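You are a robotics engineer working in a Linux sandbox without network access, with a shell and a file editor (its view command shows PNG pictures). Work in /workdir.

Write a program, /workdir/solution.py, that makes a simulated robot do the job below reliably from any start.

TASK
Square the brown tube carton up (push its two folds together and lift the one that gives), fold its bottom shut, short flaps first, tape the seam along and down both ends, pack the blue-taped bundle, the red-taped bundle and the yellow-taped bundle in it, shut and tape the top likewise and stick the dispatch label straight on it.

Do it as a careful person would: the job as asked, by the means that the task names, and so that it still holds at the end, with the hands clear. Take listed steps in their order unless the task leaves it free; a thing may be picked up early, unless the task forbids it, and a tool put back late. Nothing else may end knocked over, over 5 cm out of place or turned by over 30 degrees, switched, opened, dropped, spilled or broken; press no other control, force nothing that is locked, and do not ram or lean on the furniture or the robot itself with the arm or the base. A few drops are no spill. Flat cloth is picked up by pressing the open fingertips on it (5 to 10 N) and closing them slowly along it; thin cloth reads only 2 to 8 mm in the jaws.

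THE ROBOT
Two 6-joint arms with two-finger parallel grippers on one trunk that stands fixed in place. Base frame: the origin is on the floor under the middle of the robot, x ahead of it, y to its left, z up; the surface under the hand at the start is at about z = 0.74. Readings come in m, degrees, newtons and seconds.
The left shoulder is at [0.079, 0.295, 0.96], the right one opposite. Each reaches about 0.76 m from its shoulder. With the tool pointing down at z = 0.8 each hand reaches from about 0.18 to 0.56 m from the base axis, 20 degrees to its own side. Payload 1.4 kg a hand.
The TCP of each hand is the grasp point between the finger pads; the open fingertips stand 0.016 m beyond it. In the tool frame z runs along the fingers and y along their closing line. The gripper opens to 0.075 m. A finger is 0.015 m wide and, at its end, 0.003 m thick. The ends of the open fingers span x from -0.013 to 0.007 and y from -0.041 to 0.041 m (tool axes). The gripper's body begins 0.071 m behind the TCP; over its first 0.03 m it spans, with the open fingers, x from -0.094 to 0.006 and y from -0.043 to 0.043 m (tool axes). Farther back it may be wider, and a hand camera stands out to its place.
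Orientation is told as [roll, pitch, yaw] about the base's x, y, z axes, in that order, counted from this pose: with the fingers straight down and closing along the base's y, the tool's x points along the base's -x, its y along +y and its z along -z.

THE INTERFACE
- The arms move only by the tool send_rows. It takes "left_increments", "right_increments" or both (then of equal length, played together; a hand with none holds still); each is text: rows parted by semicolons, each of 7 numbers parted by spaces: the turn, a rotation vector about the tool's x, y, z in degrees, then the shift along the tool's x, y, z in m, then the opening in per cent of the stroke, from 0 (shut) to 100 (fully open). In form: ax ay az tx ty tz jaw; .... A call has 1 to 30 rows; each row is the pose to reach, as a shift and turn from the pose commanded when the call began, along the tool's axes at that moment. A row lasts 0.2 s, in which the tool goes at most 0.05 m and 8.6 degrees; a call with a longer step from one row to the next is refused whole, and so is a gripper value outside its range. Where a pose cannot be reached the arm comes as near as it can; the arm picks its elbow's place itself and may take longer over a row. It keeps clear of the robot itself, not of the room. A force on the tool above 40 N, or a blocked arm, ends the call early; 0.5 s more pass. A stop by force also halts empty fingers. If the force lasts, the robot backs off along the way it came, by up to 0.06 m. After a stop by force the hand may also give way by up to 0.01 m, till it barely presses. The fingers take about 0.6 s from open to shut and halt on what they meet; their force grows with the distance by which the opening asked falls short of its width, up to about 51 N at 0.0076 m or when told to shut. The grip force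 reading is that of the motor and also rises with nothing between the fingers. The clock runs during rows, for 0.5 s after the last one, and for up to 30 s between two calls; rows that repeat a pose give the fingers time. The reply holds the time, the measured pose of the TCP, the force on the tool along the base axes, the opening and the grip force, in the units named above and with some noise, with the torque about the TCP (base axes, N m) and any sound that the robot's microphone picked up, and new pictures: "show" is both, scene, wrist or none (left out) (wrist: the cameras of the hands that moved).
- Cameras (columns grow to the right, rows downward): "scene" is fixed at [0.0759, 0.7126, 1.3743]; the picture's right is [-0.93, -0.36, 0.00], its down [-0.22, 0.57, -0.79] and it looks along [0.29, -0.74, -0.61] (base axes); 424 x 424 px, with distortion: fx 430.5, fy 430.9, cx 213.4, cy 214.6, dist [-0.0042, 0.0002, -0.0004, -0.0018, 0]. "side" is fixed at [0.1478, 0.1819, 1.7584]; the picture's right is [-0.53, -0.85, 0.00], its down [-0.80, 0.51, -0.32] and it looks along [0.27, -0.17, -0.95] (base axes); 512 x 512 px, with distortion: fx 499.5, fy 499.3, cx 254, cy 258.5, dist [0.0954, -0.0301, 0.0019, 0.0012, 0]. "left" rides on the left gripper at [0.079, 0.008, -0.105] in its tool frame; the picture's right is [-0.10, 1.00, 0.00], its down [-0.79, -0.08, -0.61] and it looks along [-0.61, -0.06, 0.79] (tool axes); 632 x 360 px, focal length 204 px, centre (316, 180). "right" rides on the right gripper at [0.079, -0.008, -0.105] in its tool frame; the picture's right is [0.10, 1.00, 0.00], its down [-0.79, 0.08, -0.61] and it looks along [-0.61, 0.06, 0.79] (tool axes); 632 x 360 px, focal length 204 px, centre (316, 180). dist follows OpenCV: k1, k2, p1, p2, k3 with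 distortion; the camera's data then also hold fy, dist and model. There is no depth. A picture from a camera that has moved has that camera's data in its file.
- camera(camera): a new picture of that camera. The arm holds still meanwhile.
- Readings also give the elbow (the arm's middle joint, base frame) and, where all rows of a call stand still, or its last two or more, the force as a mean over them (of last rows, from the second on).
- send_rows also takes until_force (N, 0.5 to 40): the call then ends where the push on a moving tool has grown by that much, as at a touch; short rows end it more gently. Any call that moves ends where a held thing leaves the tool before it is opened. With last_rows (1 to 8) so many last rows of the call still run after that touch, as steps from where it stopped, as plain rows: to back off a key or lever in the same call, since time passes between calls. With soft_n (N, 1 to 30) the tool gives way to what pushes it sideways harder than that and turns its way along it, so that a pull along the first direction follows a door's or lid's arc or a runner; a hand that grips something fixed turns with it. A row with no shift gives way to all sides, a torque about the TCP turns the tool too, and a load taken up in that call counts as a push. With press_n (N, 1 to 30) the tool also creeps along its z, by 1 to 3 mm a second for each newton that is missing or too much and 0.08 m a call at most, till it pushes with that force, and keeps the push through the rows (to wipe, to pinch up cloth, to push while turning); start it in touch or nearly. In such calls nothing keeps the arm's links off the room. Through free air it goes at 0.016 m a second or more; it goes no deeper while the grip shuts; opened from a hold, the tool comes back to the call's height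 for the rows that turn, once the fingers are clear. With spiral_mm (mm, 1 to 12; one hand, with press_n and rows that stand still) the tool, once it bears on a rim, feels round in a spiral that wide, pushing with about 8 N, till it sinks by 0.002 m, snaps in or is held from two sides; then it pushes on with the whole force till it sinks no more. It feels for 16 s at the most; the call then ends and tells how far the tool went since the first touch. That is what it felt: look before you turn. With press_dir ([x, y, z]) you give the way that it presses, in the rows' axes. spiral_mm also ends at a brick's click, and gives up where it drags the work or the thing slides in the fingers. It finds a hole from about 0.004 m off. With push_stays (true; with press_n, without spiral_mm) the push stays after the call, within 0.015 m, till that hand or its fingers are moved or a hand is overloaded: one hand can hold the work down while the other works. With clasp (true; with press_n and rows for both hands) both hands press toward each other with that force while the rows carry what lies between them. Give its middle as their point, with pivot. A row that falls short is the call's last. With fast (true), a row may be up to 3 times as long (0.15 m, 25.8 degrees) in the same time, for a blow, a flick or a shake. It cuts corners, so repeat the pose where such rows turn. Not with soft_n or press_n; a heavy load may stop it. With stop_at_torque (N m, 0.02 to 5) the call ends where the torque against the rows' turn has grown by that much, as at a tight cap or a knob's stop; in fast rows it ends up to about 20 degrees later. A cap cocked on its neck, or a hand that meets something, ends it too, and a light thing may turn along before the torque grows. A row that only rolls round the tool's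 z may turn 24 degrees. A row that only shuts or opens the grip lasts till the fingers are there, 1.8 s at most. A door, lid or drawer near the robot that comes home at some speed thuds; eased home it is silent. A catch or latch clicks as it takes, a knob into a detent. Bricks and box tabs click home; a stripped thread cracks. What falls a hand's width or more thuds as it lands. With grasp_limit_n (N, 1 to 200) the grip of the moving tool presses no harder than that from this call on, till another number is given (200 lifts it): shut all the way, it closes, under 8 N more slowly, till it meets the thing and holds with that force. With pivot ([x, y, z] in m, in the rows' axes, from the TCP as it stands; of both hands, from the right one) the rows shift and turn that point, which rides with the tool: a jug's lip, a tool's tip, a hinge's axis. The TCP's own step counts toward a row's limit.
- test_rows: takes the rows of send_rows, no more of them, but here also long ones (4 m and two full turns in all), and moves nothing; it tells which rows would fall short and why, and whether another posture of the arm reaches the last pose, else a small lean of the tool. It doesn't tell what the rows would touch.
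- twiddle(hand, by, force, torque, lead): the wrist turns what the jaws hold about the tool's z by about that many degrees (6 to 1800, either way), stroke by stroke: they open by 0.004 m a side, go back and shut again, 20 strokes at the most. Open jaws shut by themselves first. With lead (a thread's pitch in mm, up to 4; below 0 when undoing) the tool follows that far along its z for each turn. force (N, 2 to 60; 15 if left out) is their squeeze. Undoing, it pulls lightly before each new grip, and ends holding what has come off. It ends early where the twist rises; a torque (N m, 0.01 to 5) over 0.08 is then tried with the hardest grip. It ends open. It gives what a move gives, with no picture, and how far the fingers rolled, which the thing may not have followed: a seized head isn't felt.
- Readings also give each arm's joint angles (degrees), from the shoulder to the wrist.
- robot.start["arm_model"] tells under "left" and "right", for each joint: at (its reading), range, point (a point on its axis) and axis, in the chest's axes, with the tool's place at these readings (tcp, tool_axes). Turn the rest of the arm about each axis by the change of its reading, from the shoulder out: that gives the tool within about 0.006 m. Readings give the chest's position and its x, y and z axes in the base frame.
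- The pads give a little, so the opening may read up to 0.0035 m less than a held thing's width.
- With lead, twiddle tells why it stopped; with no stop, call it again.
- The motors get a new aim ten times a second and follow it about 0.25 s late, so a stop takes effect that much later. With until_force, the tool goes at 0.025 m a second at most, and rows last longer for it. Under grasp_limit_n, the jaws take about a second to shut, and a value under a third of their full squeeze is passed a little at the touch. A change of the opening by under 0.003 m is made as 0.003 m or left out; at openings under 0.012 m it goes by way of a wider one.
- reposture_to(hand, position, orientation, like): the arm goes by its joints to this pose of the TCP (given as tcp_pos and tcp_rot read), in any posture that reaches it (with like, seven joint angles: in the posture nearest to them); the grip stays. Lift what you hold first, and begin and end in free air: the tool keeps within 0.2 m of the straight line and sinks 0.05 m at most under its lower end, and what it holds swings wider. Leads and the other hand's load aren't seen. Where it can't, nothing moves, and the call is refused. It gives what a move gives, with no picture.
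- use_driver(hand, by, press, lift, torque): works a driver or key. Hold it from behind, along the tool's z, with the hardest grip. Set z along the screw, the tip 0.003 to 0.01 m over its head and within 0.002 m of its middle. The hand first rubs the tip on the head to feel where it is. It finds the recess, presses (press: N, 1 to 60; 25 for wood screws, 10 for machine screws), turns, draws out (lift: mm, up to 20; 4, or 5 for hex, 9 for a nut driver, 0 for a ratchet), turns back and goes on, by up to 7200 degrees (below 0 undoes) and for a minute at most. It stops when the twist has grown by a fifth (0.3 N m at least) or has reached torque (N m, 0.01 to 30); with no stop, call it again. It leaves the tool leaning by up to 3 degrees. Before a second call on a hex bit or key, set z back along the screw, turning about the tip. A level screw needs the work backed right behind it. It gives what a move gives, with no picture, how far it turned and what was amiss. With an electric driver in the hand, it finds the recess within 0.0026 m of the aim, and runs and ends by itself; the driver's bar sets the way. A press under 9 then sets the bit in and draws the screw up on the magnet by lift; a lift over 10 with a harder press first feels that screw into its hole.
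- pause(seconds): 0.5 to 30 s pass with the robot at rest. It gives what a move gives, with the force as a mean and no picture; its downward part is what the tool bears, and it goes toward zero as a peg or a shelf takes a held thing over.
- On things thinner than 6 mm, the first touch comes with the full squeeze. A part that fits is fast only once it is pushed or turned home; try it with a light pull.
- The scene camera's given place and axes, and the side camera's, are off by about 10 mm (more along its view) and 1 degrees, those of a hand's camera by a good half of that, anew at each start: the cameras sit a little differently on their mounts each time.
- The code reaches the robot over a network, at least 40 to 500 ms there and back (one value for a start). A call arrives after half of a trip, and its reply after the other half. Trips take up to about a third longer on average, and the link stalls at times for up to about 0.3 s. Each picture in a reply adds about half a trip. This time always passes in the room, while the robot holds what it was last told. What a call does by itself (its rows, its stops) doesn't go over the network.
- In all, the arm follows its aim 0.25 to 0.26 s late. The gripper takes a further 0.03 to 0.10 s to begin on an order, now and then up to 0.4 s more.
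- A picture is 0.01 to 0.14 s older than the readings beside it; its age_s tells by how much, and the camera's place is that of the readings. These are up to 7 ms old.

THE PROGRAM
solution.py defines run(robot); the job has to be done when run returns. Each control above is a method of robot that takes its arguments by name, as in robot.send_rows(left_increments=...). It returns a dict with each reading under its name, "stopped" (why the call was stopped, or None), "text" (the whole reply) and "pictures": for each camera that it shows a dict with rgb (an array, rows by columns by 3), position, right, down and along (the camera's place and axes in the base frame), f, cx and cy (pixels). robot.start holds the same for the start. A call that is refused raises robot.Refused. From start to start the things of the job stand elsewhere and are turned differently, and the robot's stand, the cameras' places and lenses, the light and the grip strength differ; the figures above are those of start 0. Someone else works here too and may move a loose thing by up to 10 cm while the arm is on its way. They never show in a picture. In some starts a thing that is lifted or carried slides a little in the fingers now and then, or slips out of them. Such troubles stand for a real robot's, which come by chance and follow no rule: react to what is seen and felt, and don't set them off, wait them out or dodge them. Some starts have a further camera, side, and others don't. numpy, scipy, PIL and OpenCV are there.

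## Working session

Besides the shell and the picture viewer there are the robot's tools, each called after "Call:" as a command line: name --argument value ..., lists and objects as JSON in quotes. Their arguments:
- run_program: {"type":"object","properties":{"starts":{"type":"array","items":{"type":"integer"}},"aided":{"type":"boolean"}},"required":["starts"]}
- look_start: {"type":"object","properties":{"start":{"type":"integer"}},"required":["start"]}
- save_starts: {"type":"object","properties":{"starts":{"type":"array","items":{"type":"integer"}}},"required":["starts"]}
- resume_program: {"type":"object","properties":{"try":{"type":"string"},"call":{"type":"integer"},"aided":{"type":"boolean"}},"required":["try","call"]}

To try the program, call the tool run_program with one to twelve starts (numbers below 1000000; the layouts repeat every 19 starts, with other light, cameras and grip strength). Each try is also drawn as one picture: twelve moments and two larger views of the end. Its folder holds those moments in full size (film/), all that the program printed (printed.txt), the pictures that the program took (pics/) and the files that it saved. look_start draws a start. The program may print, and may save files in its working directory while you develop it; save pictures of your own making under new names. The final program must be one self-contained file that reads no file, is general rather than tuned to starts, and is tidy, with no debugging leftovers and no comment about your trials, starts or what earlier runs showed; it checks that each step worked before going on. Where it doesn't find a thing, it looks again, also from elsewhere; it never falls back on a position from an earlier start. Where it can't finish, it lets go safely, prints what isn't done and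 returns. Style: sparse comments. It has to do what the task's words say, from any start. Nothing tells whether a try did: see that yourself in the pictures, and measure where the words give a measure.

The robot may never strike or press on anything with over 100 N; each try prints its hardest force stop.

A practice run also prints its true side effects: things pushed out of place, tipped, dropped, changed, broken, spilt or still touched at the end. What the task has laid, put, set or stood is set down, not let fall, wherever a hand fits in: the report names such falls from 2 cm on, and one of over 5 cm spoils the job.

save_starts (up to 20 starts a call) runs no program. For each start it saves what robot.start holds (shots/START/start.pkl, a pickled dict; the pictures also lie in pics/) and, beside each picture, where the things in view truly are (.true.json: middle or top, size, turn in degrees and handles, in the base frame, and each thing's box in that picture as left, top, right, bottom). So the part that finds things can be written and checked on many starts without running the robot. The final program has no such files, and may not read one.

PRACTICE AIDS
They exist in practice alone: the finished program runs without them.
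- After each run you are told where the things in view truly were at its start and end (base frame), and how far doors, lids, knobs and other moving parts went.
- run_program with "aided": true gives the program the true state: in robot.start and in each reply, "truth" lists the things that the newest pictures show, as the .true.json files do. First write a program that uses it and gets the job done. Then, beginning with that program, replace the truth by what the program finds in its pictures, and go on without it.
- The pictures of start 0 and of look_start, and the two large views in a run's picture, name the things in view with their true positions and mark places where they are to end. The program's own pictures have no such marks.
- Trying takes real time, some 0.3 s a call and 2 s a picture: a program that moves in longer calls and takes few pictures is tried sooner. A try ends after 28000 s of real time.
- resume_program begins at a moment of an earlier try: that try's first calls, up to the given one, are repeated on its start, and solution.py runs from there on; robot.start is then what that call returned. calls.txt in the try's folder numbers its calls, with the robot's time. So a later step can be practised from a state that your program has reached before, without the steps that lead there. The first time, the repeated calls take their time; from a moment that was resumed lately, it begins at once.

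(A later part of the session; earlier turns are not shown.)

Call:
run_program --starts '[76,78,79,81,83,84,85,86,87,88,89,90]' --aided true

```text
start 76: the program ran to its end; ended at 1511 s after 822 calls; force stops 0; side effects: none; picture: runs/145_start76/film.png
truly, at the start (base frame, m): brown tube carton middle [0.345, -0.054, 0.742], turned -101.0 degrees; blue-taped bundle middle [0.341, 0.131, 0.758], turned -95.0 degrees; brown tube carton inside top [0.301, -0.046, 0.823], turned -101.0 degrees; red-taped bundle middle [0.407, 0.256, 0.758], turned -101.0 degrees; yellow-taped bundle middle [0.415, 0.342, 0.758], turned 91.0 degrees; dispatch label middle [0.518, -0.234, 0.815], turned -88.0 degrees; brown tube carton front bottom flap middle [0.255, -0.037, 0.742], turned to 0.0 degrees (shut 90.0, open 0.0); brown tube carton left bottom flap middle [0.267, 0.002, 0.748], turned to 0.0 degrees (shut 90.0, open 0.0); brown tube carton left wall middle [0.352, -0.015, 0.748], turned to 2.0 degrees (shut 90.0, open 0.0); brown tube carton back bottom flap middle [0.225, -0.194, 0.751], turned to 0.0 degrees (shut 90.0, open 0.0); brown tube carton back wall middle [0.315, -0.211, 0.751], turned to 178.0 degrees (shut 90.0, open 0.0); brown tube carton left top flap middle [0.438, -0.031, 0.748], turned to 0.0 degrees (shut 90.0, open 0.0); brown tube carton front top flap middle [0.434, -0.071, 0.742], turned to 0.0 degrees (shut 90.0, open 0.0); brown tube carton right bottom flap middle [0.221, -0.234, 0.745], turned to -0.0 degrees (shut 90.0, open 0.0); brown tube carton right wall middle [0.307, -0.251, 0.745], turned to 2.0 degrees (shut 90.0, open 0.0); brown tube carton back top flap middle [0.404, -0.228, 0.751], turned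 to 0.0 degrees (shut 90.0, open 0.0)
truly, at the end (base frame, m): brown tube carton middle [0.339, -0.107, 0.792], turned 139.0 degrees; dispatch label middle [0.363, -0.071, 0.845], turned -134.0 degrees; blue tape gun middle [0.34, -0.448, 0.769], turned 5.0 degrees; brown tube carton front top flap middle [0.366, -0.076, 0.843], turned to 90.1 degrees (shut 90.0, open 0.0); brown tube carton left top flap middle [0.454, -0.098, 0.839], turned to 89.8 degrees (shut 90.0, open 0.0); label feeder middle [0.544, -0.233, 0.777], turned -88.0 degrees; brown tube carton left wall middle [0.485, -0.125, 0.792], turned to 89.9 degrees (shut 90.0, open 0.0); ball bearing middle [-0.005, 0.6, 0.744], turned 180.0 degrees; brown tube carton front bottom flap middle [0.366, -0.076, 0.742], turned to 90.0 degrees (shut 90.0, open 0.0); brown tube carton right wall middle [0.301, 0.035, 0.792], turned to 89.9 degrees (shut 90.0, open 0.0); brown tube carton right top flap middle [0.332, 0.008, 0.839], turned to 89.8 degrees (shut 90.0, open 0.0); brown tube carton back top flap middle [0.42, -0.014, 0.843], turned to 90.1 degrees (shut 90.0, open 0.0)
truly, parts that move: brown tube carton front bottom flap turns from 90 (shut) to 0 (open) degrees: 0 at the start, -0.5 to 90.3 on the way, 90 at the end; brown tube carton left bottom flap turns from 90 (shut) to 0 (open) degrees: 0 at the start, -0.9 to 133.8 on the way, 89.7 at the end; brown tube carton left wall turns from 90 (shut) to 0 (open) degrees: 2 at the start, 2 to 120.1 on the way, 89.9 at the end; brown tube carton back bottom flap turns from 90 (shut) to 0 (open) degrees: 0 at the start, -12.4 to 90.3 on the way, 90 at the end; brown tube carton back wall turns from 90 (shut) to 0 (open) degrees: 178 at the start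, 59.9 to 178 on the way, 90.1 at the end; brown tube carton left top flap turns from 90 (shut) to 0 (open) degrees: 0 at the start, -2.3 to 106.2 on the way, 89.8 at the end; brown tube carton front top flap turns from 90 (shut) to 0 (open) degrees: 0 at the start, -15.8 to 90.3 on the way, 90.1 at the end; brown tube carton right bottom flap turns from 90 (shut) to 0 (open) degrees: -0 at the start, -1.3 to 107.9 on the way, 89.7 at the end

start 78: the program ran to its end; ended at 1524 s after 828 calls; force stops 0; side effects: none; picture: runs/145_start78/film.png
truly, at the start (base frame, m): brown tube carton middle [0.389, -0.238, 0.742], turned -90.0 degrees; blue-taped bundle middle [0.552, -0.115, 0.758], turned 7.0 degrees; brown tube carton inside top [0.344, -0.237, 0.823], turned -90.0 degrees; red-taped bundle middle [0.377, 0.029, 0.758], turned -84.0 degrees; yellow-taped bundle middle [0.332, 0.158, 0.758], turned -116.0 degrees; dispatch label middle [0.56, -0.427, 0.815], turned -106.0 degrees; brown tube carton front bottom flap middle [0.298, -0.237, 0.742], turned to 0.0 degrees (shut 90.0, open 0.0); brown tube carton left bottom flap middle [0.302, -0.197, 0.748], turned to 0.0 degrees (shut 90.0, open 0.0); brown tube carton left wall middle [0.389, -0.197, 0.748], turned to 2.0 degrees (shut 90.0, open 0.0); brown tube carton back bottom flap middle [0.297, -0.397, 0.751], turned to 0.0 degrees (shut 90.0, open 0.0); brown tube carton back wall middle [0.388, -0.397, 0.751], turned to 178.0 degrees (shut 90.0, open 0.0); brown tube carton left top flap middle [0.477, -0.198, 0.748], turned to 0.0 degrees (shut 90.0, open 0.0); brown tube carton front top flap middle [0.48, -0.238, 0.742], turned to 0.0 degrees (shut 90.0, open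 0.0); brown tube carton back top flap middle [0.479, -0.398, 0.751], turned to 0.0 degrees (shut 90.0, open 0.0); label feeder middle [0.585, -0.434, 0.777], turned -106.0 degrees; blue tape gun middle [0.393, -0.598, 0.769], turned 5.0 degrees
truly, at the end (base frame, m): brown tube carton middle [0.411, -0.153, 0.792], turned 147.0 degrees; dispatch label middle [0.428, -0.111, 0.845], turned -122.0 degrees; blue tape gun middle [0.392, -0.597, 0.769], turned 6.0 degrees; brown tube carton front top flap middle [0.434, -0.119, 0.843], turned to 90.1 degrees (shut 90.0, open 0.0); label feeder middle [0.586, -0.434, 0.777], turned -106.0 degrees; brown tube carton left top flap middle [0.524, -0.128, 0.839], turned to 89.8 degrees (shut 90.0, open 0.0); brown tube carton right top flap middle [0.388, -0.04, 0.839], turned to 89.8 degrees (shut 90.0, open 0.0); brown tube carton back top flap middle [0.478, -0.05, 0.843], turned to 90.1 degrees (shut 90.0, open 0.0)
truly, parts that move: brown tube carton front bottom flap turns from 90 (shut) to 0 (open) degrees: 0 at the start, -0.8 to 90.3 on the way, 90 at the end; brown tube carton left bottom flap turns from 90 (shut) to 0 (open) degrees: 0 at the start, -0.5 to 129 on the way, 89.7 at the end; brown tube carton left wall turns from 90 (shut) to 0 (open) degrees: 2 at the start, 2 to 117.8 on the way, 89.9 at the end; brown tube carton back bottom flap turns from 90 (shut) to 0 (open) degrees: 0 at the start, -9 to 90.3 on the way, 90 at the end; brown tube carton back wall turns from 90 (shut) to 0 (open) degrees: 178 at the start, 62.2 to 178 on the way, 90.1 at the end; brown tube carton left top flap turns from 90 (shut) to 0 (open) degrees: 0 at the start, -1.9 to 100.7 on the way, 89.8 at the end; brown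 tube carton front top flap turns from 90 (shut) to 0 (open) degrees: 0 at the start, -6.4 to 90.3 on the way, 90.1 at the end; brown tube carton back top flap turns from 90 (shut) to 0 (open) degrees: 0 at the start, -1.5 to 90.3 on the way, 90.1 at the end

start 79: the program ran to its end; ended at 1413 s after 801 calls; force stops 0; side effects: none; picture: runs/145_start79/film.png
truly, at the start (base frame, m): brown tube carton middle [0.482, 0.205, 0.742], turned -42.0 degrees; blue-taped bundle middle [0.378, 0.347, 0.758], turned -43.0 degrees; brown tube carton inside top [0.452, 0.172, 0.823], turned -42.0 degrees; red-taped bundle middle [0.323, 0.437, 0.758], turned -38.0 degrees; yellow-taped bundle middle [0.235, 0.526, 0.758], turned -31.0 degrees; dispatch label middle [0.759, 0.217, 0.815], turned -45.0 degrees; brown tube carton left bottom flap middle [0.393, 0.168, 0.748], turned to 0.0 degrees (shut 90.0, open 0.0); brown tube carton front bottom flap middle [0.42, 0.138, 0.742], turned to 0.0 degrees (shut 90.0, open 0.0); brown tube carton left wall middle [0.452, 0.232, 0.748], turned to 2.0 degrees (shut 90.0, open 0.0); brown tube carton left top flap middle [0.511, 0.297, 0.748], turned to 0.0 degrees (shut 90.0, open 0.0); brown tube carton back bottom flap middle [0.538, 0.03, 0.751], turned to 0.0 degrees (shut 90.0, open 0.0); brown tube carton front top flap middle [0.543, 0.273, 0.742], turned to 0.0 degrees (shut 90.0, open 0.0); leaflet middle [0.601, 0.538, 0.873], turned -47.0 degrees; brown tube carton back wall middle [0.6, 0.097, 0.751], turned to 178.0 degrees (shut 90.0, open 0.0); brown tube carton right wall middle [0.63, 0.07, 0.745], turned to 2.0 degrees (shut 90.0, open 0.0)
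truly, at the end (base frame, m): brown tube carton middle [0.382, 0.044, 0.792], turned 147.0 degrees; dispatch label middle [0.407, 0.08, 0.845], turned -122.0 degrees; brown tube carton right top flap middle [0.359, 0.157, 0.839], turned to 89.9 degrees (shut 90.0, open 0.0); brown tube carton right wall middle [0.325, 0.18, 0.792], turned to 89.8 degrees (shut 90.0, open 0.0); brown tube carton back top flap middle [0.449, 0.148, 0.843], turned to 90.1 degrees (shut 90.0, open 0.0); brown tube carton back wall middle [0.471, 0.182, 0.792], turned to 90.2 degrees (shut 90.0, open 0.0); brown tube carton front top flap middle [0.404, 0.078, 0.843], turned to 90.2 degrees (shut 90.0, open 0.0); leaflet middle [0.604, 0.544, 0.873], turned -48.0 degrees; brown tube carton left top flap middle [0.495, 0.069, 0.839], turned to 89.9 degrees (shut 90.0, open 0.0); brown tube carton front bottom flap middle [0.404, 0.079, 0.742], turned to 90.0 degrees (shut 90.0, open 0.0)
truly, parts that move: brown tube carton left bottom flap turns from 90 (shut) to 0 (open) degrees: 0 at the start, -0.6 to 133.2 on the way, 89.7 at the end; brown tube carton front bottom flap turns from 90 (shut) to 0 (open) degrees: 0 at the start, -1.5 to 90.3 on the way, 90 at the end; brown tube carton left wall turns from 90 (shut) to 0 (open) degrees: 2 at the start, 2 to 122.1 on the way, 89.8 at the end; brown tube carton left top flap turns from 90 (shut) to 0 (open) degrees: 0 at the start, -1.5 to 104.1 on the way, 89.9 at the end; brown tube carton back bottom flap turns from 90 (shut) to 0 (open) degrees: 0 at the start, -7.7 to 90.3 on the way, 90 at the end; brown tube carton front top flap turns from 90 (shut) to 0 (open) degrees: 0 at the start, -4.2 to 90.3 on the way, 90.2 at the end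; brown tube carton back wall turns from 90 (shut) to 0 (open) degrees: 178 at the start, 57.9 to 178 on the way, 90.2 at the end; brown tube carton right wall turns from 90 (shut) to 0 (open) degrees: 2 at the start, 2 to 122.1 on the way, 89.8 at the end

start 81: the program ran to its end; ended at 1419 s after 712 calls; force stops 0; side effects: none; picture: runs/145_start81/film.png
truly, at the start (base frame, m): brown tube carton middle [0.46, -0.09, 0.742], turned -90.0 degrees; blue-taped bundle middle [0.435, 0.068, 0.758], turned 86.0 degrees; brown tube carton inside top [0.415, -0.09, 0.823], turned -90.0 degrees; red-taped bundle middle [0.426, 0.141, 0.758], turned -94.0 degrees; yellow-taped bundle middle [0.574, 0.281, 0.758], turned -51.0 degrees; dispatch label middle [0.685, -0.3, 0.815], turned -90.0 degrees; brown tube carton front bottom flap middle [0.369, -0.09, 0.742], turned to 0.0 degrees (shut 90.0, open 0.0); brown tube carton left bottom flap middle [0.373, -0.05, 0.748], turned to 0.0 degrees (shut 90.0, open 0.0); brown tube carton back bottom flap middle [0.369, -0.25, 0.751], turned to 0.0 degrees (shut 90.0, open 0.0); brown tube carton left wall middle [0.46, -0.05, 0.748], turned to 2.0 degrees (shut 90.0, open 0.0); ball bearing middle [0.145, 0.55, 0.744], turned 180.0 degrees; ball bearing middle [0.145, 0.48, 0.744], turned 180.0 degrees; brown tube carton back wall middle [0.46, -0.25, 0.751], turned to 178.0 degrees (shut 90.0, open 0.0); slotted rotor middle [0.072, 0.614, 0.785], turned 0.0 degrees; brown tube carton left top flap middle [0.547, -0.05, 0.748], turned to 0.0 degrees (shut 90.0, open 0.0); brown tube carton front top flap middle [0.551, -0.09, 0.742], turned to 0.0 degrees (shut 90.0, open 0.0)
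truly, at the end (base frame, m): brown tube carton middle [0.43, -0.154, 0.792], turned 149.0 degrees; dispatch label middle [0.444, -0.117, 0.845], turned -121.0 degrees; ball bearing middle [0.145, 0.48, 0.744], turned 180.0 degrees; ball bearing middle [0.145, 0.55, 0.744], turned 180.0 degrees; blue tape gun middle [0.492, -0.496, 0.769], turned 6.0 degrees; fibre vane middle [0.072, 0.564, 0.755], turned 0.0 degrees; nylon parts holder middle [0.072, 0.542, 0.756], turned 180.0 degrees; slotted rotor middle [0.072, 0.614, 0.785], turned 0.0 degrees; brown tube carton front top flap middle [0.451, -0.12, 0.843], turned to 90.2 degrees (shut 90.0, open 0.0); brown tube carton right top flap middle [0.404, -0.042, 0.839], turned to 89.9 degrees (shut 90.0, open 0.0); brown tube carton left top flap middle [0.542, -0.127, 0.839], turned to 89.9 degrees (shut 90.0, open 0.0); brown tube carton right wall middle [0.369, -0.021, 0.792], turned to 89.9 degrees (shut 90.0, open 0.0); brown tube carton back top flap middle [0.494, -0.049, 0.843], turned to 90.1 degrees (shut 90.0, open 0.0); brown tube carton left wall middle [0.577, -0.148, 0.792], turned to 89.9 degrees (shut 90.0, open 0.0)
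truly, parts that move: brown tube carton front bottom flap turns from 90 (shut) to 0 (open) degrees: 0 at the start, -2.6 to 90.3 on the way, 90 at the end; brown tube carton left bottom flap turns from 90 (shut) to 0 (open) degrees: 0 at the start, 0 to 112.6 on the way, 89.7 at the end; brown tube carton back bottom flap turns from 90 (shut) to 0 (open) degrees: 0 at the start, -9.7 to 90.3 on the way, 90 at the end; brown tube carton left wall turns from 90 (shut) to 0 (open) degrees: 2 at the start, 2 to 119.9 on the way, 89.9 at the end; brown tube carton back wall turns from 90 (shut) to 0 (open) degrees: 178 at the start, 60.1 to 178 on the way, 90.1 at the end; brown tube carton left top flap turns from 90 (shut) to 0 (open) degrees: 0 at the start, -1.5 to 105.8 on the way, 89.9 at the end; brown tube carton front top flap turns from 90 (shut) to 0 (open) degrees: 0 at the start, -5.4 to 90.3 on the way, 90.2 at the end; brown tube carton back top flap turns from 90 (shut) to 0 (open) degrees: 0 at the start, -2.4 to 90.3 on the way, 90.1 at the end

start 83: the program ran to its end; ended at 2170 s after 1262 calls; force stops 0; side effects: none; picture: runs/145_start83/film.png
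truly, at the start (base frame, m): brown tube carton middle [0.505, -0.138, 0.742], turned -95.0 degrees; blue-taped bundle middle [0.547, 0.083, 0.758], turned -86.0 degrees; brown tube carton inside top [0.461, -0.134, 0.823], turned -95.0 degrees; red-taped bundle middle [0.535, 0.157, 0.758], turned -92.0 degrees; yellow-taped bundle middle [0.539, 0.31, 0.758], turned 20.0 degrees; dispatch label middle [0.714, -0.306, 0.815], turned -117.0 degrees; brown tube carton front bottom flap middle [0.414, -0.13, 0.742], turned to 0.0 degrees (shut 90.0, open 0.0); brown tube carton back bottom flap middle [0.4, -0.289, 0.751], turned to 0.0 degrees (shut 90.0, open 0.0); brown tube carton left bottom flap middle [0.422, -0.09, 0.748], turned to 0.0 degrees (shut 90.0, open 0.0); brown tube carton back wall middle [0.49, -0.297, 0.751], turned to 178.0 degrees (shut 90.0, open 0.0); brown tube carton left wall middle [0.509, -0.098, 0.748], turned to 2.0 degrees (shut 90.0, open 0.0); ball bearing middle [0.145, 0.48, 0.744], turned 180.0 degrees; brown tube carton front top flap middle [0.596, -0.147, 0.742], turned to 0.0 degrees (shut 90.0, open 0.0); brown tube carton back top flap middle [0.581, -0.306, 0.751], turned to 0.0 degrees (shut 90.0, open 0.0); brown tube carton left top flap middle [0.596, -0.106, 0.748], turned to 0.0 degrees (shut 90.0, open 0.0); blue tape gun middle [0.493, -0.498, 0.769], turned 5.0 degrees
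truly, at the end (base frame, m): brown tube carton middle [0.447, -0.13, 0.792], turned 151.0 degrees; dispatch label middle [0.714, -0.306, 0.815], turned -117.0 degrees; blue tape gun middle [0.463, -0.493, 0.769], turned 39.0 degrees; ball bearing middle [0.145, 0.48, 0.744], turned 180.0 degrees; label feeder middle [0.737, -0.317, 0.777], turned -117.0 degrees
truly, parts that move: brown tube carton front bottom flap turns from 90 (shut) to 0 (open) degrees: 0 at the start, -2 to 90.3 on the way, 90 at the end; brown tube carton back bottom flap turns from 90 (shut) to 0 (open) degrees: 0 at the start, -7.8 to 90.3 on the way, 90 at the end; brown tube carton left bottom flap turns from 90 (shut) to 0 (open) degrees: 0 at the start, -0.9 to 109.4 on the way, 89.7 at the end; brown tube carton back wall turns from 90 (shut) to 0 (open) degrees: 178 at the start, 62.4 to 178 on the way, 90.3 at the end; brown tube carton left wall turns from 90 (shut) to 0 (open) degrees: 2 at the start, 2 to 117.6 on the way, 89.8 at the end; brown tube carton front top flap turns from 90 (shut) to 0 (open) degrees: 0 at the start, -15.3 to 90.3 on the way, 90.1 at the end; brown tube carton back top flap turns from 90 (shut) to 0 (open) degrees: 0 at the start, -3 to 90.3 on the way, 90.3 at the end; brown tube carton left top flap turns from 90 (shut) to 0 (open) degrees: 0 at the start, -1.5 to 104 on the way, 90 at the end
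TROUBLE close the tape does not run along the seam and down both ends

start 84: the program ran to its end; ended at 1508 s after 922 calls; force stops 0; side effects: none; picture: runs/145_start84/film.png
truly, at the start (base frame, m): brown tube carton middle [0.302, 0.018, 0.742], turned -69.0 degrees; blue-taped bundle middle [0.514, 0.014, 0.758], turned 179.0 degrees; brown tube carton inside top [0.26, 0.001, 0.823], turned -69.0 degrees; red-taped bundle middle [0.318, 0.242, 0.758], turned -58.0 degrees; yellow-taped bundle middle [0.358, 0.367, 0.758], turned -95.0 degrees; dispatch label middle [0.572, -0.189, 0.815], turned -111.0 degrees; brown tube carton front bottom flap middle [0.217, -0.016, 0.742], turned to 0.0 degrees (shut 90.0, open 0.0); brown tube carton left bottom flap middle [0.206, 0.023, 0.748], turned to 0.0 degrees (shut 90.0, open 0.0); brown tube carton left wall middle [0.287, 0.055, 0.748], turned to 2.0 degrees (shut 90.0, open 0.0); brown tube carton back bottom flap middle [0.275, -0.165, 0.751], turned to 0.0 degrees (shut 90.0, open 0.0); brown tube carton back wall middle [0.36, -0.131, 0.751], turned to 178.0 degrees (shut 90.0, open 0.0); brown tube carton left top flap middle [0.369, 0.087, 0.748], turned to 0.0 degrees (shut 90.0, open 0.0); brown tube carton front top flap middle [0.387, 0.051, 0.742], turned to 0.0 degrees (shut 90.0, open 0.0); brown tube carton back top flap middle [0.445, -0.098, 0.751], turned to 0.0 degrees (shut 90.0, open 0.0); leaflet middle [0.674, 0.11, 0.873], turned -90.0 degrees; blue tape gun middle [0.344, -0.398, 0.769], turned 5.0 degrees
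truly, at the end (base frame, m): brown tube carton middle [0.383, -0.075, 0.792], turned 147.0 degrees; dispatch label middle [0.404, -0.032, 0.845], turned -121.0 degrees; blue tape gun middle [0.343, -0.398, 0.769], turned 5.0 degrees; brown tube carton right wall middle [0.325, 0.06, 0.792], turned to 89.8 degrees (shut 90.0, open 0.0); brown tube carton right top flap middle [0.359, 0.038, 0.839], turned to 89.8 degrees (shut 90.0, open 0.0); brown tube carton front top flap middle [0.405, -0.041, 0.843], turned to 90.1 degrees (shut 90.0, open 0.0); brown tube carton back top flap middle [0.449, 0.029, 0.843], turned to 90.1 degrees (shut 90.0, open 0.0); ball bearing middle [-0.005, 0.58, 0.744], turned -180.0 degrees; brown tube carton back wall middle [0.472, 0.063, 0.792], turned to 90.2 degrees (shut 90.0, open 0.0); label feeder middle [0.596, -0.199, 0.777], turned -110.0 degrees; brown tube carton left top flap middle [0.495, -0.05, 0.839], turned to 89.8 degrees (shut 90.0, open 0.0)
truly, parts that move: brown tube carton front bottom flap turns from 90 (shut) to 0 (open) degrees: 0 at the start, -14.1 to 90.3 on the way, 90 at the end; brown tube carton left bottom flap turns from 90 (shut) to 0 (open) degrees: 0 at the start, 0 to 110.6 on the way, 89.7 at the end; brown tube carton left wall turns from 90 (shut) to 0 (open) degrees: 2 at the start, 2 to 119 on the way, 89.8 at the end; brown tube carton back bottom flap turns from 90 (shut) to 0 (open) degrees: 0 at the start, -13 to 90.3 on the way, 90 at the end; brown tube carton back wall turns from 90 (shut) to 0 (open) degrees: 178 at the start, 61 to 178 on the way, 90.2 at the end; brown tube carton left top flap turns from 90 (shut) to 0 (open) degrees: 0 at the start, -1.2 to 102 on the way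, 89.8 at the end; brown tube carton front top flap turns from 90 (shut) to 0 (open) degrees: 0 at the start, -14.9 to 90.3 on the way, 90.1 at the end; brown tube carton back top flap turns from 90 (shut) to 0 (open) degrees: 0 at the start, -3.5 to 90.3 on the way, 90.1 at the end

start 85: the program ran to its end; ended at 2843 s after 1408 calls; force stops 0; side effects: none; picture: runs/145_start85/film.png
truly, at the start (base frame, m): brown tube carton middle [0.253, -0.202, 0.742], turned -90.0 degrees; blue-taped bundle middle [0.388, -0.02, 0.758], turned -97.0 degrees; brown tube carton inside top [0.208, -0.202, 0.823], turned -90.0 degrees; red-taped bundle middle [0.38, 0.065, 0.758], turned -90.0 degrees; yellow-taped bundle middle [0.444, 0.207, 0.758], turned 140.0 degrees; dispatch label middle [0.524, -0.435, 0.815], turned -92.0 degrees; brown tube carton back top flap middle [0.343, -0.362, 0.751], turned to 0.0 degrees (shut 90.0, open 0.0); brown tube carton back wall middle [0.252, -0.362, 0.751], turned to 178.0 degrees (shut 90.0, open 0.0); brown tube carton front top flap middle [0.344, -0.203, 0.742], turned to 0.0 degrees (shut 90.0, open 0.0); brown tube carton left top flap middle [0.34, -0.162, 0.748], turned to 0.0 degrees (shut 90.0, open 0.0); brown tube carton left wall middle [0.253, -0.162, 0.748], turned to 2.0 degrees (shut 90.0, open 0.0); brown tube carton back bottom flap middle [0.161, -0.362, 0.751], turned to 0.0 degrees (shut 90.0, open 0.0); brown tube carton front bottom flap middle [0.161, -0.202, 0.742], turned to 0.0 degrees (shut 90.0, open 0.0); brown tube carton left bottom flap middle [0.165, -0.162, 0.748], turned to 0.0 degrees (shut 90.0, open 0.0); label feeder middle [0.55, -0.436, 0.777], turned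 -92.0 degrees; blue tape gun middle [0.343, -0.598, 0.769], turned 5.0 degrees
truly, at the end (base frame, m): brown tube carton middle [0.354, 0.303, 0.742], turned -74.0 degrees; blue-taped bundle middle [0.477, 0.471, 0.758], turned -121.0 degrees; red-taped bundle middle [0.517, 0.492, 0.758], turned -121.0 degrees; yellow-taped bundle middle [0.424, 0.667, 0.758], turned 25.0 degrees; dispatch label middle [0.524, -0.435, 0.815], turned -92.0 degrees; brown tube carton front top flap middle [0.442, 0.329, 0.742], turned to -0.0 degrees (shut 90.0, open 0.0); brown tube carton left top flap middle [0.427, 0.366, 0.748], turned to 0.4 degrees (shut 90.0, open 0.0); brown tube carton right top flap middle [0.495, 0.136, 0.745], turned to 0.9 degrees (shut 90.0, open 0.0); brown tube carton back top flap middle [0.487, 0.175, 0.752], turned to -0.7 degrees (shut 90.0, open 0.0); brown tube carton back wall middle [0.399, 0.15, 0.751], turned to 178.0 degrees (shut 90.0, open 0.0); brown tube carton left wall middle [0.343, 0.342, 0.748], turned to 2.0 degrees (shut 90.0, open 0.0); brown tube carton right bottom flap middle [0.327, 0.086, 0.745], turned to 0.1 degrees (shut 90.0, open 0.0); leaflet middle [0.656, -0.127, 0.873], turned -93.0 degrees; brown tube carton back bottom flap middle [0.312, 0.124, 0.751], turned to 0.1 degrees (shut 90.0, open 0.0); brown tube carton left bottom flap middle [0.259, 0.317, 0.748], turned to -0.0 degrees (shut 90.0, open 0.0); brown tube carton front bottom flap middle [0.267, 0.277, 0.742], turned to 0.3 degrees (shut 90.0, open 0.0)
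truly, parts that move: brown tube carton back top flap turns from 90 (shut) to 0 (open) degrees: 0 at the start, -0.9 to 0.2 on the way, -0.7 at the end; brown tube carton back wall turns from 90 (shut) to 0 (open) degrees: 178 at the start, 152.2 to 178 on the way, 178 at the end; brown tube carton front top flap turns from 90 (shut) to 0 (open) degrees: 0 at the start, -1.2 to 0.5 on the way, -0 at the end; brown tube carton left top flap turns from 90 (shut) to 0 (open) degrees: 0 at the start, 0 to 2.4 on the way, 0.4 at the end; brown tube carton left wall turns from 90 (shut) to 0 (open) degrees: 2 at the start, 2 to 27.8 on the way, 2 at the end; brown tube carton back bottom flap turns from 90 (shut) to 0 (open) degrees: 0 at the start, 0 to 0.1 on the way, 0.1 at the end; brown tube carton front bottom flap turns from 90 (shut) to 0 (open) degrees: 0 at the start, 0 to 0.5 on the way, 0.3 at the end; brown tube carton left bottom flap turns from 90 (shut) to 0 (open) degrees: 0 at the start, -0.1 to 0 on the way, -0 at the end
TROUBLE square_up the fingertip has missed the flap's rim

start 86: the program ran to its end; ended at 1637 s after 894 calls; force stops 0; side effects: none; picture: runs/145_start86/film.png
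truly, at the start (base frame, m): brown tube carton middle [0.321, -0.119, 0.742], turned -99.0 degrees; blue-taped bundle middle [0.36, 0.103, 0.758], turned -88.0 degrees; brown tube carton inside top [0.277, -0.112, 0.823], turned -99.0 degrees; red-taped bundle middle [0.38, 0.165, 0.758], turned -90.0 degrees; yellow-taped bundle middle [0.323, 0.317, 0.758], turned -22.0 degrees; dispatch label middle [0.517, -0.321, 0.815], turned -99.0 degrees; brown tube carton left wall middle [0.328, -0.08, 0.748], turned to 2.0 degrees (shut 90.0, open 0.0); brown tube carton front bottom flap middle [0.231, -0.105, 0.742], turned to 0.0 degrees (shut 90.0, open 0.0); brown tube carton left bottom flap middle [0.241, -0.066, 0.748], turned to 0.0 degrees (shut 90.0, open 0.0); brown tube carton back wall middle [0.296, -0.277, 0.751], turned to 178.0 degrees (shut 90.0, open 0.0); brown tube carton front top flap middle [0.412, -0.134, 0.742], turned to 0.0 degrees (shut 90.0, open 0.0); brown tube carton left top flap middle [0.414, -0.094, 0.748], turned to 0.0 degrees (shut 90.0, open 0.0); brown tube carton back bottom flap middle [0.206, -0.263, 0.751], turned to 0.0 degrees (shut 90.0, open 0.0); brown tube carton back top flap middle [0.386, -0.292, 0.751], turned to 0.0 degrees (shut 90.0, open 0.0); leaflet middle [0.61, -0.017, 0.873], turned -92.0 degrees; label feeder middle [0.542, -0.325, 0.777], turned -99.0 degrees
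truly, at the end (base frame, m): brown tube carton middle [0.518, -0.035, 0.792], turned -44.0 degrees; dispatch label middle [0.429, -0.119, 0.845], turned -134.0 degrees; blue tape gun middle [0.346, -0.499, 0.769], turned 5.0 degrees; brown tube carton back wall middle [0.405, -0.154, 0.792], turned to 90.2 degrees (shut 90.0, open 0.0); brown tube carton back top flap middle [0.433, -0.124, 0.843], turned to 90.0 degrees (shut 90.0, open 0.0); label feeder middle [0.542, -0.325, 0.777], turned -99.0 degrees; brown tube carton right top flap middle [0.52, -0.15, 0.839], turned to 89.9 degrees (shut 90.0, open 0.0); ball bearing middle [-0.005, 0.48, 0.744], turned 180.0 degrees; brown tube carton back bottom flap middle [0.433, -0.124, 0.742], turned to 90.0 degrees (shut 90.0, open 0.0); brown tube carton left top flap middle [0.403, -0.038, 0.839], turned to 89.9 degrees (shut 90.0, open 0.0); brown tube carton front top flap middle [0.49, -0.064, 0.843], turned to 90.2 degrees (shut 90.0, open 0.0); brown tube carton left wall middle [0.373, -0.01, 0.792], turned to 89.8 degrees (shut 90.0, open 0.0)
truly, parts that move: brown tube carton left wall turns from 90 (shut) to 0 (open) degrees: 2 at the start, 2 to 120.2 on the way, 89.8 at the end; brown tube carton front bottom flap turns from 90 (shut) to 0 (open) degrees: 0 at the start, -1.8 to 90.3 on the way, 90 at the end; brown tube carton left bottom flap turns from 90 (shut) to 0 (open) degrees: 0 at the start, -2.9 to 106.2 on the way, 89.7 at the end; brown tube carton back wall turns from 90 (shut) to 0 (open) degrees: 178 at the start, 59.8 to 178 on the way, 90.2 at the end; brown tube carton front top flap turns from 90 (shut) to 0 (open) degrees: 0 at the start, -5.3 to 90.3 on the way, 90.2 at the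 end; brown tube carton left top flap turns from 90 (shut) to 0 (open) degrees: 0 at the start, 0 to 129.6 on the way, 89.9 at the end; brown tube carton back bottom flap turns from 90 (shut) to 0 (open) degrees: 0 at the start, -11.7 to 90.3 on the way, 90 at the end; brown tube carton back top flap turns from 90 (shut) to 0 (open) degrees: 0 at the start, -2.6 to 90.3 on the way, 90 at the end

start 87: the program ran to its end; ended at 1598 s after 865 calls; force stops 0; side effects: none; picture: runs/145_start87/film.png
truly, at the start (base frame, m): brown tube carton middle [0.424, 0.156, 0.742], turned -45.0 degrees; blue-taped bundle middle [0.343, 0.336, 0.758], turned -46.0 degrees; brown tube carton inside top [0.393, 0.124, 0.823], turned -45.0 degrees; red-taped bundle middle [0.293, 0.385, 0.758], turned -45.0 degrees; yellow-taped bundle middle [0.22, 0.469, 0.758], turned 139.0 degrees; dispatch label middle [0.732, 0.166, 0.815], turned -45.0 degrees; brown tube carton left bottom flap middle [0.334, 0.122, 0.748], turned to 0.0 degrees (shut 90.0, open 0.0); brown tube carton front bottom flap middle [0.36, 0.091, 0.742], turned to 0.0 degrees (shut 90.0, open 0.0); brown tube carton left wall middle [0.396, 0.184, 0.748], turned to 2.0 degrees (shut 90.0, open 0.0); brown tube carton back bottom flap middle [0.473, -0.022, 0.751], turned to 0.0 degrees (shut 90.0, open 0.0); brown tube carton left top flap middle [0.458, 0.246, 0.748], turned to 0.0 degrees (shut 90.0, open 0.0); brown tube carton right bottom flap middle [0.504, -0.048, 0.745], turned to -0.0 degrees (shut 90.0, open 0.0); brown tube carton back wall middle [0.537, 0.043, 0.751], turned to 178.0 degrees (shut 90.0, open 0.0); brown tube carton front top flap middle [0.489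, 0.22, 0.742], turned to 0.0 degrees (shut 90.0, open 0.0); brown tube carton right wall middle [0.566, 0.014, 0.745], turned to 2.0 degrees (shut 90.0, open 0.0); brown tube carton back top flap middle [0.602, 0.107, 0.751], turned to 0.0 degrees (shut 90.0, open 0.0)
truly, at the end (base frame, m): brown tube carton middle [0.46, -0.065, 0.792], turned 158.0 degrees; dispatch label middle [0.474, -0.024, 0.845], turned -111.0 degrees; leaflet middle [0.611, 0.483, 0.873], turned -45.0 degrees; brown tube carton right wall middle [0.377, 0.057, 0.792], turned to 89.8 degrees (shut 90.0, open 0.0); brown tube carton right top flap middle [0.415, 0.041, 0.839], turned to 89.9 degrees (shut 90.0, open 0.0); brown tube carton back top flap middle [0.506, 0.049, 0.843], turned to 90.1 degrees (shut 90.0, open 0.0); brown tube carton back wall middle [0.521, 0.087, 0.792], turned to 90.2 degrees (shut 90.0, open 0.0)
truly, parts that move: brown tube carton left bottom flap turns from 90 (shut) to 0 (open) degrees: 0 at the start, 0 to 126.7 on the way, 89.7 at the end; brown tube carton front bottom flap turns from 90 (shut) to 0 (open) degrees: 0 at the start, -11.9 to 90.3 on the way, 90 at the end; brown tube carton left wall turns from 90 (shut) to 0 (open) degrees: 2 at the start, 2 to 119.6 on the way, 89.8 at the end; brown tube carton back bottom flap turns from 90 (shut) to 0 (open) degrees: 0 at the start, -7.3 to 90.3 on the way, 90 at the end; brown tube carton left top flap turns from 90 (shut) to 0 (open) degrees: 0 at the start, -2.5 to 106.4 on the way, 89.9 at the end; brown tube carton right bottom flap turns from 90 (shut) to 0 (open) degrees: -0 at the start, -1.1 to 108.8 on the way, 89.7 at the end; brown tube carton back wall turns from 90 (shut)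 to 0 (open) degrees: 178 at the start, 60.4 to 178 on the way, 90.2 at the end; brown tube carton front top flap turns from 90 (shut) to 0 (open) degrees: 0 at the start, -4.5 to 90.3 on the way, 90.1 at the end

start 88: the program ran to its end; ended at 1224 s after 731 calls; force stops 1, the hardest at 40 N; side effects: none; picture: runs/145_start88/film.png
truly, at the start (base frame, m): brown tube carton middle [0.259, -0.168, 0.742], turned -91.0 degrees; blue-taped bundle middle [0.517, -0.104, 0.758], turned -2.0 degrees; brown tube carton inside top [0.215, -0.167, 0.823], turned -91.0 degrees; red-taped bundle middle [0.27, 0.018, 0.758], turned 76.0 degrees; yellow-taped bundle middle [0.457, 0.207, 0.758], turned -115.0 degrees; dispatch label middle [0.5, -0.422, 0.815], turned -91.0 degrees; brown tube carton back top flap middle [0.348, -0.329, 0.751], turned to 0.0 degrees (shut 90.0, open 0.0); brown tube carton back wall middle [0.257, -0.328, 0.751], turned to 178.0 degrees (shut 90.0, open 0.0); brown tube carton front top flap middle [0.351, -0.169, 0.742], turned to 0.0 degrees (shut 90.0, open 0.0); label feeder middle [0.526, -0.422, 0.777], turned -91.0 degrees; brown tube carton back bottom flap middle [0.166, -0.327, 0.751], turned to 0.0 degrees (shut 90.0, open 0.0); brown tube carton left wall middle [0.26, -0.128, 0.748], turned to 2.0 degrees (shut 90.0, open 0.0); brown tube carton left top flap middle [0.347, -0.129, 0.748], turned to 0.0 degrees (shut 90.0, open 0.0); brown tube carton left bottom flap middle [0.172, -0.127, 0.748], turned to 0.0 degrees (shut 90.0, open 0.0); brown tube carton front bottom flap middle [0.168, -0.167, 0.742], turned to 0.0 degrees (shut 90.0, open 0.0); blue tape gun middle [0.343, -0.598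, 0.769], turned 5.0 degrees
truly, at the end (base frame, m): brown tube carton middle [0.329, -0.21, 0.792], turned 121.0 degrees; dispatch label middle [0.365, -0.181, 0.845], turned 28.0 degrees; brown tube carton front top flap middle [0.363, -0.189, 0.843], turned to 90.2 degrees (shut 90.0, open 0.0); brown tube carton left top flap middle [0.441, -0.236, 0.839], turned to 89.9 degrees (shut 90.0, open 0.0); brown tube carton left wall middle [0.462, -0.271, 0.792], turned to 89.9 degrees (shut 90.0, open 0.0); blue tape gun middle [0.353, -0.616, 0.769], turned 0.0 degrees; brown tube carton back top flap middle [0.434, -0.146, 0.843], turned to 90.1 degrees (shut 90.0, open 0.0); label feeder middle [0.526, -0.422, 0.777], turned -92.0 degrees; brown tube carton right top flap middle [0.356, -0.098, 0.839], turned to 89.9 degrees (shut 90.0, open 0.0); ball bearing middle [-0.005, 0.45, 0.744], turned 180.0 degrees; brown tube carton back wall middle [0.468, -0.124, 0.792], turned to 90.1 degrees (shut 90.0, open 0.0); brown tube carton right wall middle [0.335, -0.063, 0.792], turned to 89.9 degrees (shut 90.0, open 0.0); slotted rotor middle [-0.078, 0.514, 0.785], turned 0.0 degrees; fibre vane middle [-0.078, 0.43, 0.755], turned 0.0 degrees; fibre vane middle [-0.078, 0.464, 0.755], turned 0.0 degrees; nylon parts holder middle [-0.078, 0.442, 0.756], turned 180.0 degrees
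truly, parts that move: brown tube carton back top flap turns from 90 (shut) to 0 (open) degrees: 0 at the start, -4.1 to 90.3 on the way, 90.1 at the end; brown tube carton back wall turns from 90 (shut) to 0 (open) degrees: 178 at the start, 60.8 to 178 on the way, 90.1 at the end; brown tube carton front top flap turns from 90 (shut) to 0 (open) degrees: 0 at the start, -4.9 to 90.3 on the way, 90.2 at the end; brown tube carton back bottom flap turns from 90 (shut) to 0 (open) degrees: 0 at the start, -12.7 to 90.3 on the way, 90 at the end; brown tube carton left wall turns from 90 (shut) to 0 (open) degrees: 2 at the start, 2 to 119.2 on the way, 89.9 at the end; brown tube carton left top flap turns from 90 (shut) to 0 (open) degrees: 0 at the start, -0.1 to 101.6 on the way, 89.9 at the end; brown tube carton left bottom flap turns from 90 (shut) to 0 (open) degrees: 0 at the start, -0.7 to 100.6 on the way, 89.7 at the end; brown tube carton front bottom flap turns from 90 (shut) to 0 (open) degrees: 0 at the start, -1.8 to 90.3 on the way, 90 at the end

start 89: the program ran to its end; ended at 1935 s after 1018 calls; force stops 0; side effects: none; picture: runs/145_start89/film.png
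truly, at the start (base frame, m): brown tube carton middle [0.278, -0.198, 0.742], turned -98.0 degrees; blue-taped bundle middle [0.354, 0.005, 0.758], turned -93.0 degrees; brown tube carton inside top [0.234, -0.192, 0.823], turned -98.0 degrees; red-taped bundle middle [0.38, 0.065, 0.758], turned -90.0 degrees; yellow-taped bundle middle [0.433, 0.158, 0.758], turned -77.0 degrees; dispatch label middle [0.52, -0.439, 0.815], turned -74.0 degrees; brown tube carton back top flap middle [0.345, -0.37, 0.751], turned to 0.0 degrees (shut 90.0, open 0.0); brown tube carton back wall middle [0.255, -0.356, 0.751], turned to 178.0 degrees (shut 90.0, open 0.0); brown tube carton front top flap middle [0.368, -0.211, 0.742], turned to 0.0 degrees (shut 90.0, open 0.0); brown tube carton left top flap middle [0.37, -0.171, 0.748], turned to 0.0 degrees (shut 90.0, open 0.0); brown tube carton left wall middle [0.283, -0.158, 0.748], turned to 2.0 degrees (shut 90.0, open 0.0); brown tube carton left bottom flap middle [0.197, -0.146, 0.748], turned to 0.0 degrees (shut 90.0, open 0.0); brown tube carton back bottom flap middle [0.164, -0.343, 0.751], turned to 0.0 degrees (shut 90.0, open 0.0); label feeder middle [0.545, -0.432, 0.777], turned -74.0 degrees; brown tube carton front bottom flap middle [0.187, -0.185, 0.742], turned to 0.0 degrees (shut 90.0, open 0.0); blue tape gun middle [0.343, -0.598, 0.769], turned 5.0 degrees
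truly, at the end (base frame, m): brown tube carton middle [0.308, -0.235, 0.792], turned 123.0 degrees; dispatch label middle [0.341, -0.209, 0.845], turned 32.0 degrees; brown tube carton front top flap middle [0.343, -0.213, 0.843], turned to 90.1 degrees (shut 90.0, open 0.0); brown tube carton left top flap middle [0.421, -0.259, 0.839], turned to 89.9 degrees (shut 90.0, open 0.0); brown tube carton left wall middle [0.443, -0.293, 0.792], turned to 89.8 degrees (shut 90.0, open 0.0); brown tube carton back top flap middle [0.412, -0.168, 0.843], turned to 90.1 degrees (shut 90.0, open 0.0); blue tape gun middle [0.345, -0.599, 0.769], turned 5.0 degrees; label feeder middle [0.495, -0.43, 0.777], turned -76.0 degrees; brown tube carton right top flap middle [0.334, -0.122, 0.839], turned to 89.9 degrees (shut 90.0, open 0.0); brown tube carton back wall middle [0.446, -0.146, 0.792], turned to 90.2 degrees (shut 90.0, open 0.0); brown tube carton right wall middle [0.312, -0.088, 0.792], turned to 89.8 degrees (shut 90.0, open 0.0); slotted rotor middle [-0.078, 0.514, 0.785], turned 0.0 degrees; nylon parts holder middle [-0.078, 0.442, 0.756], turned 180.0 degrees
truly, parts that move: brown tube carton back top flap turns from 90 (shut) to 0 (open) degrees: 0 at the start, -14.8 to 90.3 on the way, 90.1 at the end; brown tube carton back wall turns from 90 (shut) to 0 (open) degrees: 178 at the start, 60.3 to 178 on the way, 90.2 at the end; brown tube carton front top flap turns from 90 (shut) to 0 (open) degrees: 0 at the start, -5.1 to 90.3 on the way, 90.1 at the end; brown tube carton left top flap turns from 90 (shut) to 0 (open) degrees: 0 at the start, -4.4 to 103.8 on the way, 89.9 at the end; brown tube carton left wall turns from 90 (shut) to 0 (open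) degrees: 2 at the start, 2 to 119.7 on the way, 89.8 at the end; brown tube carton left bottom flap turns from 90 (shut) to 0 (open) degrees: 0 at the start, -1.5 to 128.2 on the way, 89.7 at the end; brown tube carton back bottom flap turns from 90 (shut) to 0 (open) degrees: 0 at the start, -10.4 to 90.3 on the way, 90 at the end; brown tube carton front bottom flap turns from 90 (shut) to 0 (open) degrees: 0 at the start, -1.4 to 90.3 on the way, 90 at the end

start 90: the program ran to its end; ended at 1476 s after 739 calls; force stops 0; side effects: none; picture: runs/145_start90/film.png
truly, at the start (base frame, m): brown tube carton middle [0.292, -0.147, 0.742], turned -76.0 degrees; blue-taped bundle middle [0.398, 0.022, 0.758], turned -91.0 degrees; brown tube carton inside top [0.249, -0.158, 0.823], turned -76.0 degrees; red-taped bundle middle [0.347, 0.113, 0.758], turned -91.0 degrees; yellow-taped bundle middle [0.364, 0.231, 0.758], turned -56.0 degrees; dispatch label middle [0.584, -0.354, 0.815], turned -87.0 degrees; brown tube carton left wall middle [0.282, -0.108, 0.748], turned to 2.0 degrees (shut 90.0, open 0.0); brown tube carton left bottom flap middle [0.198, -0.13, 0.748], turned to 0.0 degrees (shut 90.0, open 0.0); brown tube carton front bottom flap middle [0.204, -0.169, 0.742], turned to 0.0 degrees (shut 90.0, open 0.0); brown tube carton left top flap middle [0.367, -0.087, 0.748], turned to 0.0 degrees (shut 90.0, open 0.0); brown tube carton front top flap middle [0.381, -0.125, 0.742], turned to 0.0 degrees (shut 90.0, open 0.0); brown tube carton back wall middle [0.331, -0.302, 0.751], turned to 178.0 degrees (shut 90.0, open 0.0); brown tube carton back bottom flap middle [0.242, -0.325, 0.751], turned to 0.0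 degrees (shut 90.0, open 0.0); brown tube carton back top flap middle [0.42, -0.28, 0.751], turned to 0.0 degrees (shut 90.0, open 0.0); label feeder middle [0.61, -0.352, 0.777], turned -87.0 degrees; leaflet middle [0.651, 0.032, 0.873], turned -90.0 degrees
truly, at the end (base frame, m): brown tube carton middle [0.313, -0.166, 0.792], turned 122.0 degrees; dispatch label middle [0.343, -0.144, 0.845], turned -149.0 degrees; blue tape gun middle [0.341, -0.551, 0.769], turned 5.0 degrees; brown tube carton left top flap middle [0.425, -0.192, 0.839], turned to 89.8 degrees (shut 90.0, open 0.0); brown tube carton front top flap middle [0.347, -0.145, 0.843], turned to 90.1 degrees (shut 90.0, open 0.0); brown tube carton left wall middle [0.447, -0.226, 0.792], turned to 89.9 degrees (shut 90.0, open 0.0); brown tube carton back top flap middle [0.417, -0.101, 0.843], turned to 90.1 degrees (shut 90.0, open 0.0); brown tube carton right top flap middle [0.339, -0.054, 0.839], turned to 89.8 degrees (shut 90.0, open 0.0); label feeder middle [0.61, -0.352, 0.777], turned -87.0 degrees; brown tube carton back wall middle [0.452, -0.079, 0.792], turned to 90.1 degrees (shut 90.0, open 0.0); brown tube carton right wall middle [0.318, -0.019, 0.792], turned to 89.9 degrees (shut 90.0, open 0.0)
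truly, parts that move: brown tube carton left wall turns from 90 (shut) to 0 (open) degrees: 2 at the start, 2 to 120.2 on the way, 89.9 at the end; brown tube carton left bottom flap turns from 90 (shut) to 0 (open) degrees: 0 at the start, 0 to 102.6 on the way, 89.7 at the end; brown tube carton front bottom flap turns from 90 (shut) to 0 (open) degrees: 0 at the start, -2.5 to 90.3 on the way, 90 at the end; brown tube carton left top flap turns from 90 (shut) to 0 (open) degrees: 0 at the start, -2.9 to 104 on the way, 89.8 at the end; brown tube carton front top flap turns from 90 (shut) to 0 (open) degrees: 0 at the start, -15.5 to 90.3 on the way, 90.1 at the end; brown tube carton back wall turns from 90 (shut) to 0 (open) degrees: 178 at the start, 59.8 to 178 on the way, 90.1 at the end; brown tube carton back bottom flap turns from 90 (shut) to 0 (open) degrees: 0 at the start, -12.2 to 90.3 on the way, 90 at the end; brown tube carton back top flap turns from 90 (shut) to 0 (open) degrees: 0 at the start, -13.5 to 90.3 on the way, 90.1 at the end
```

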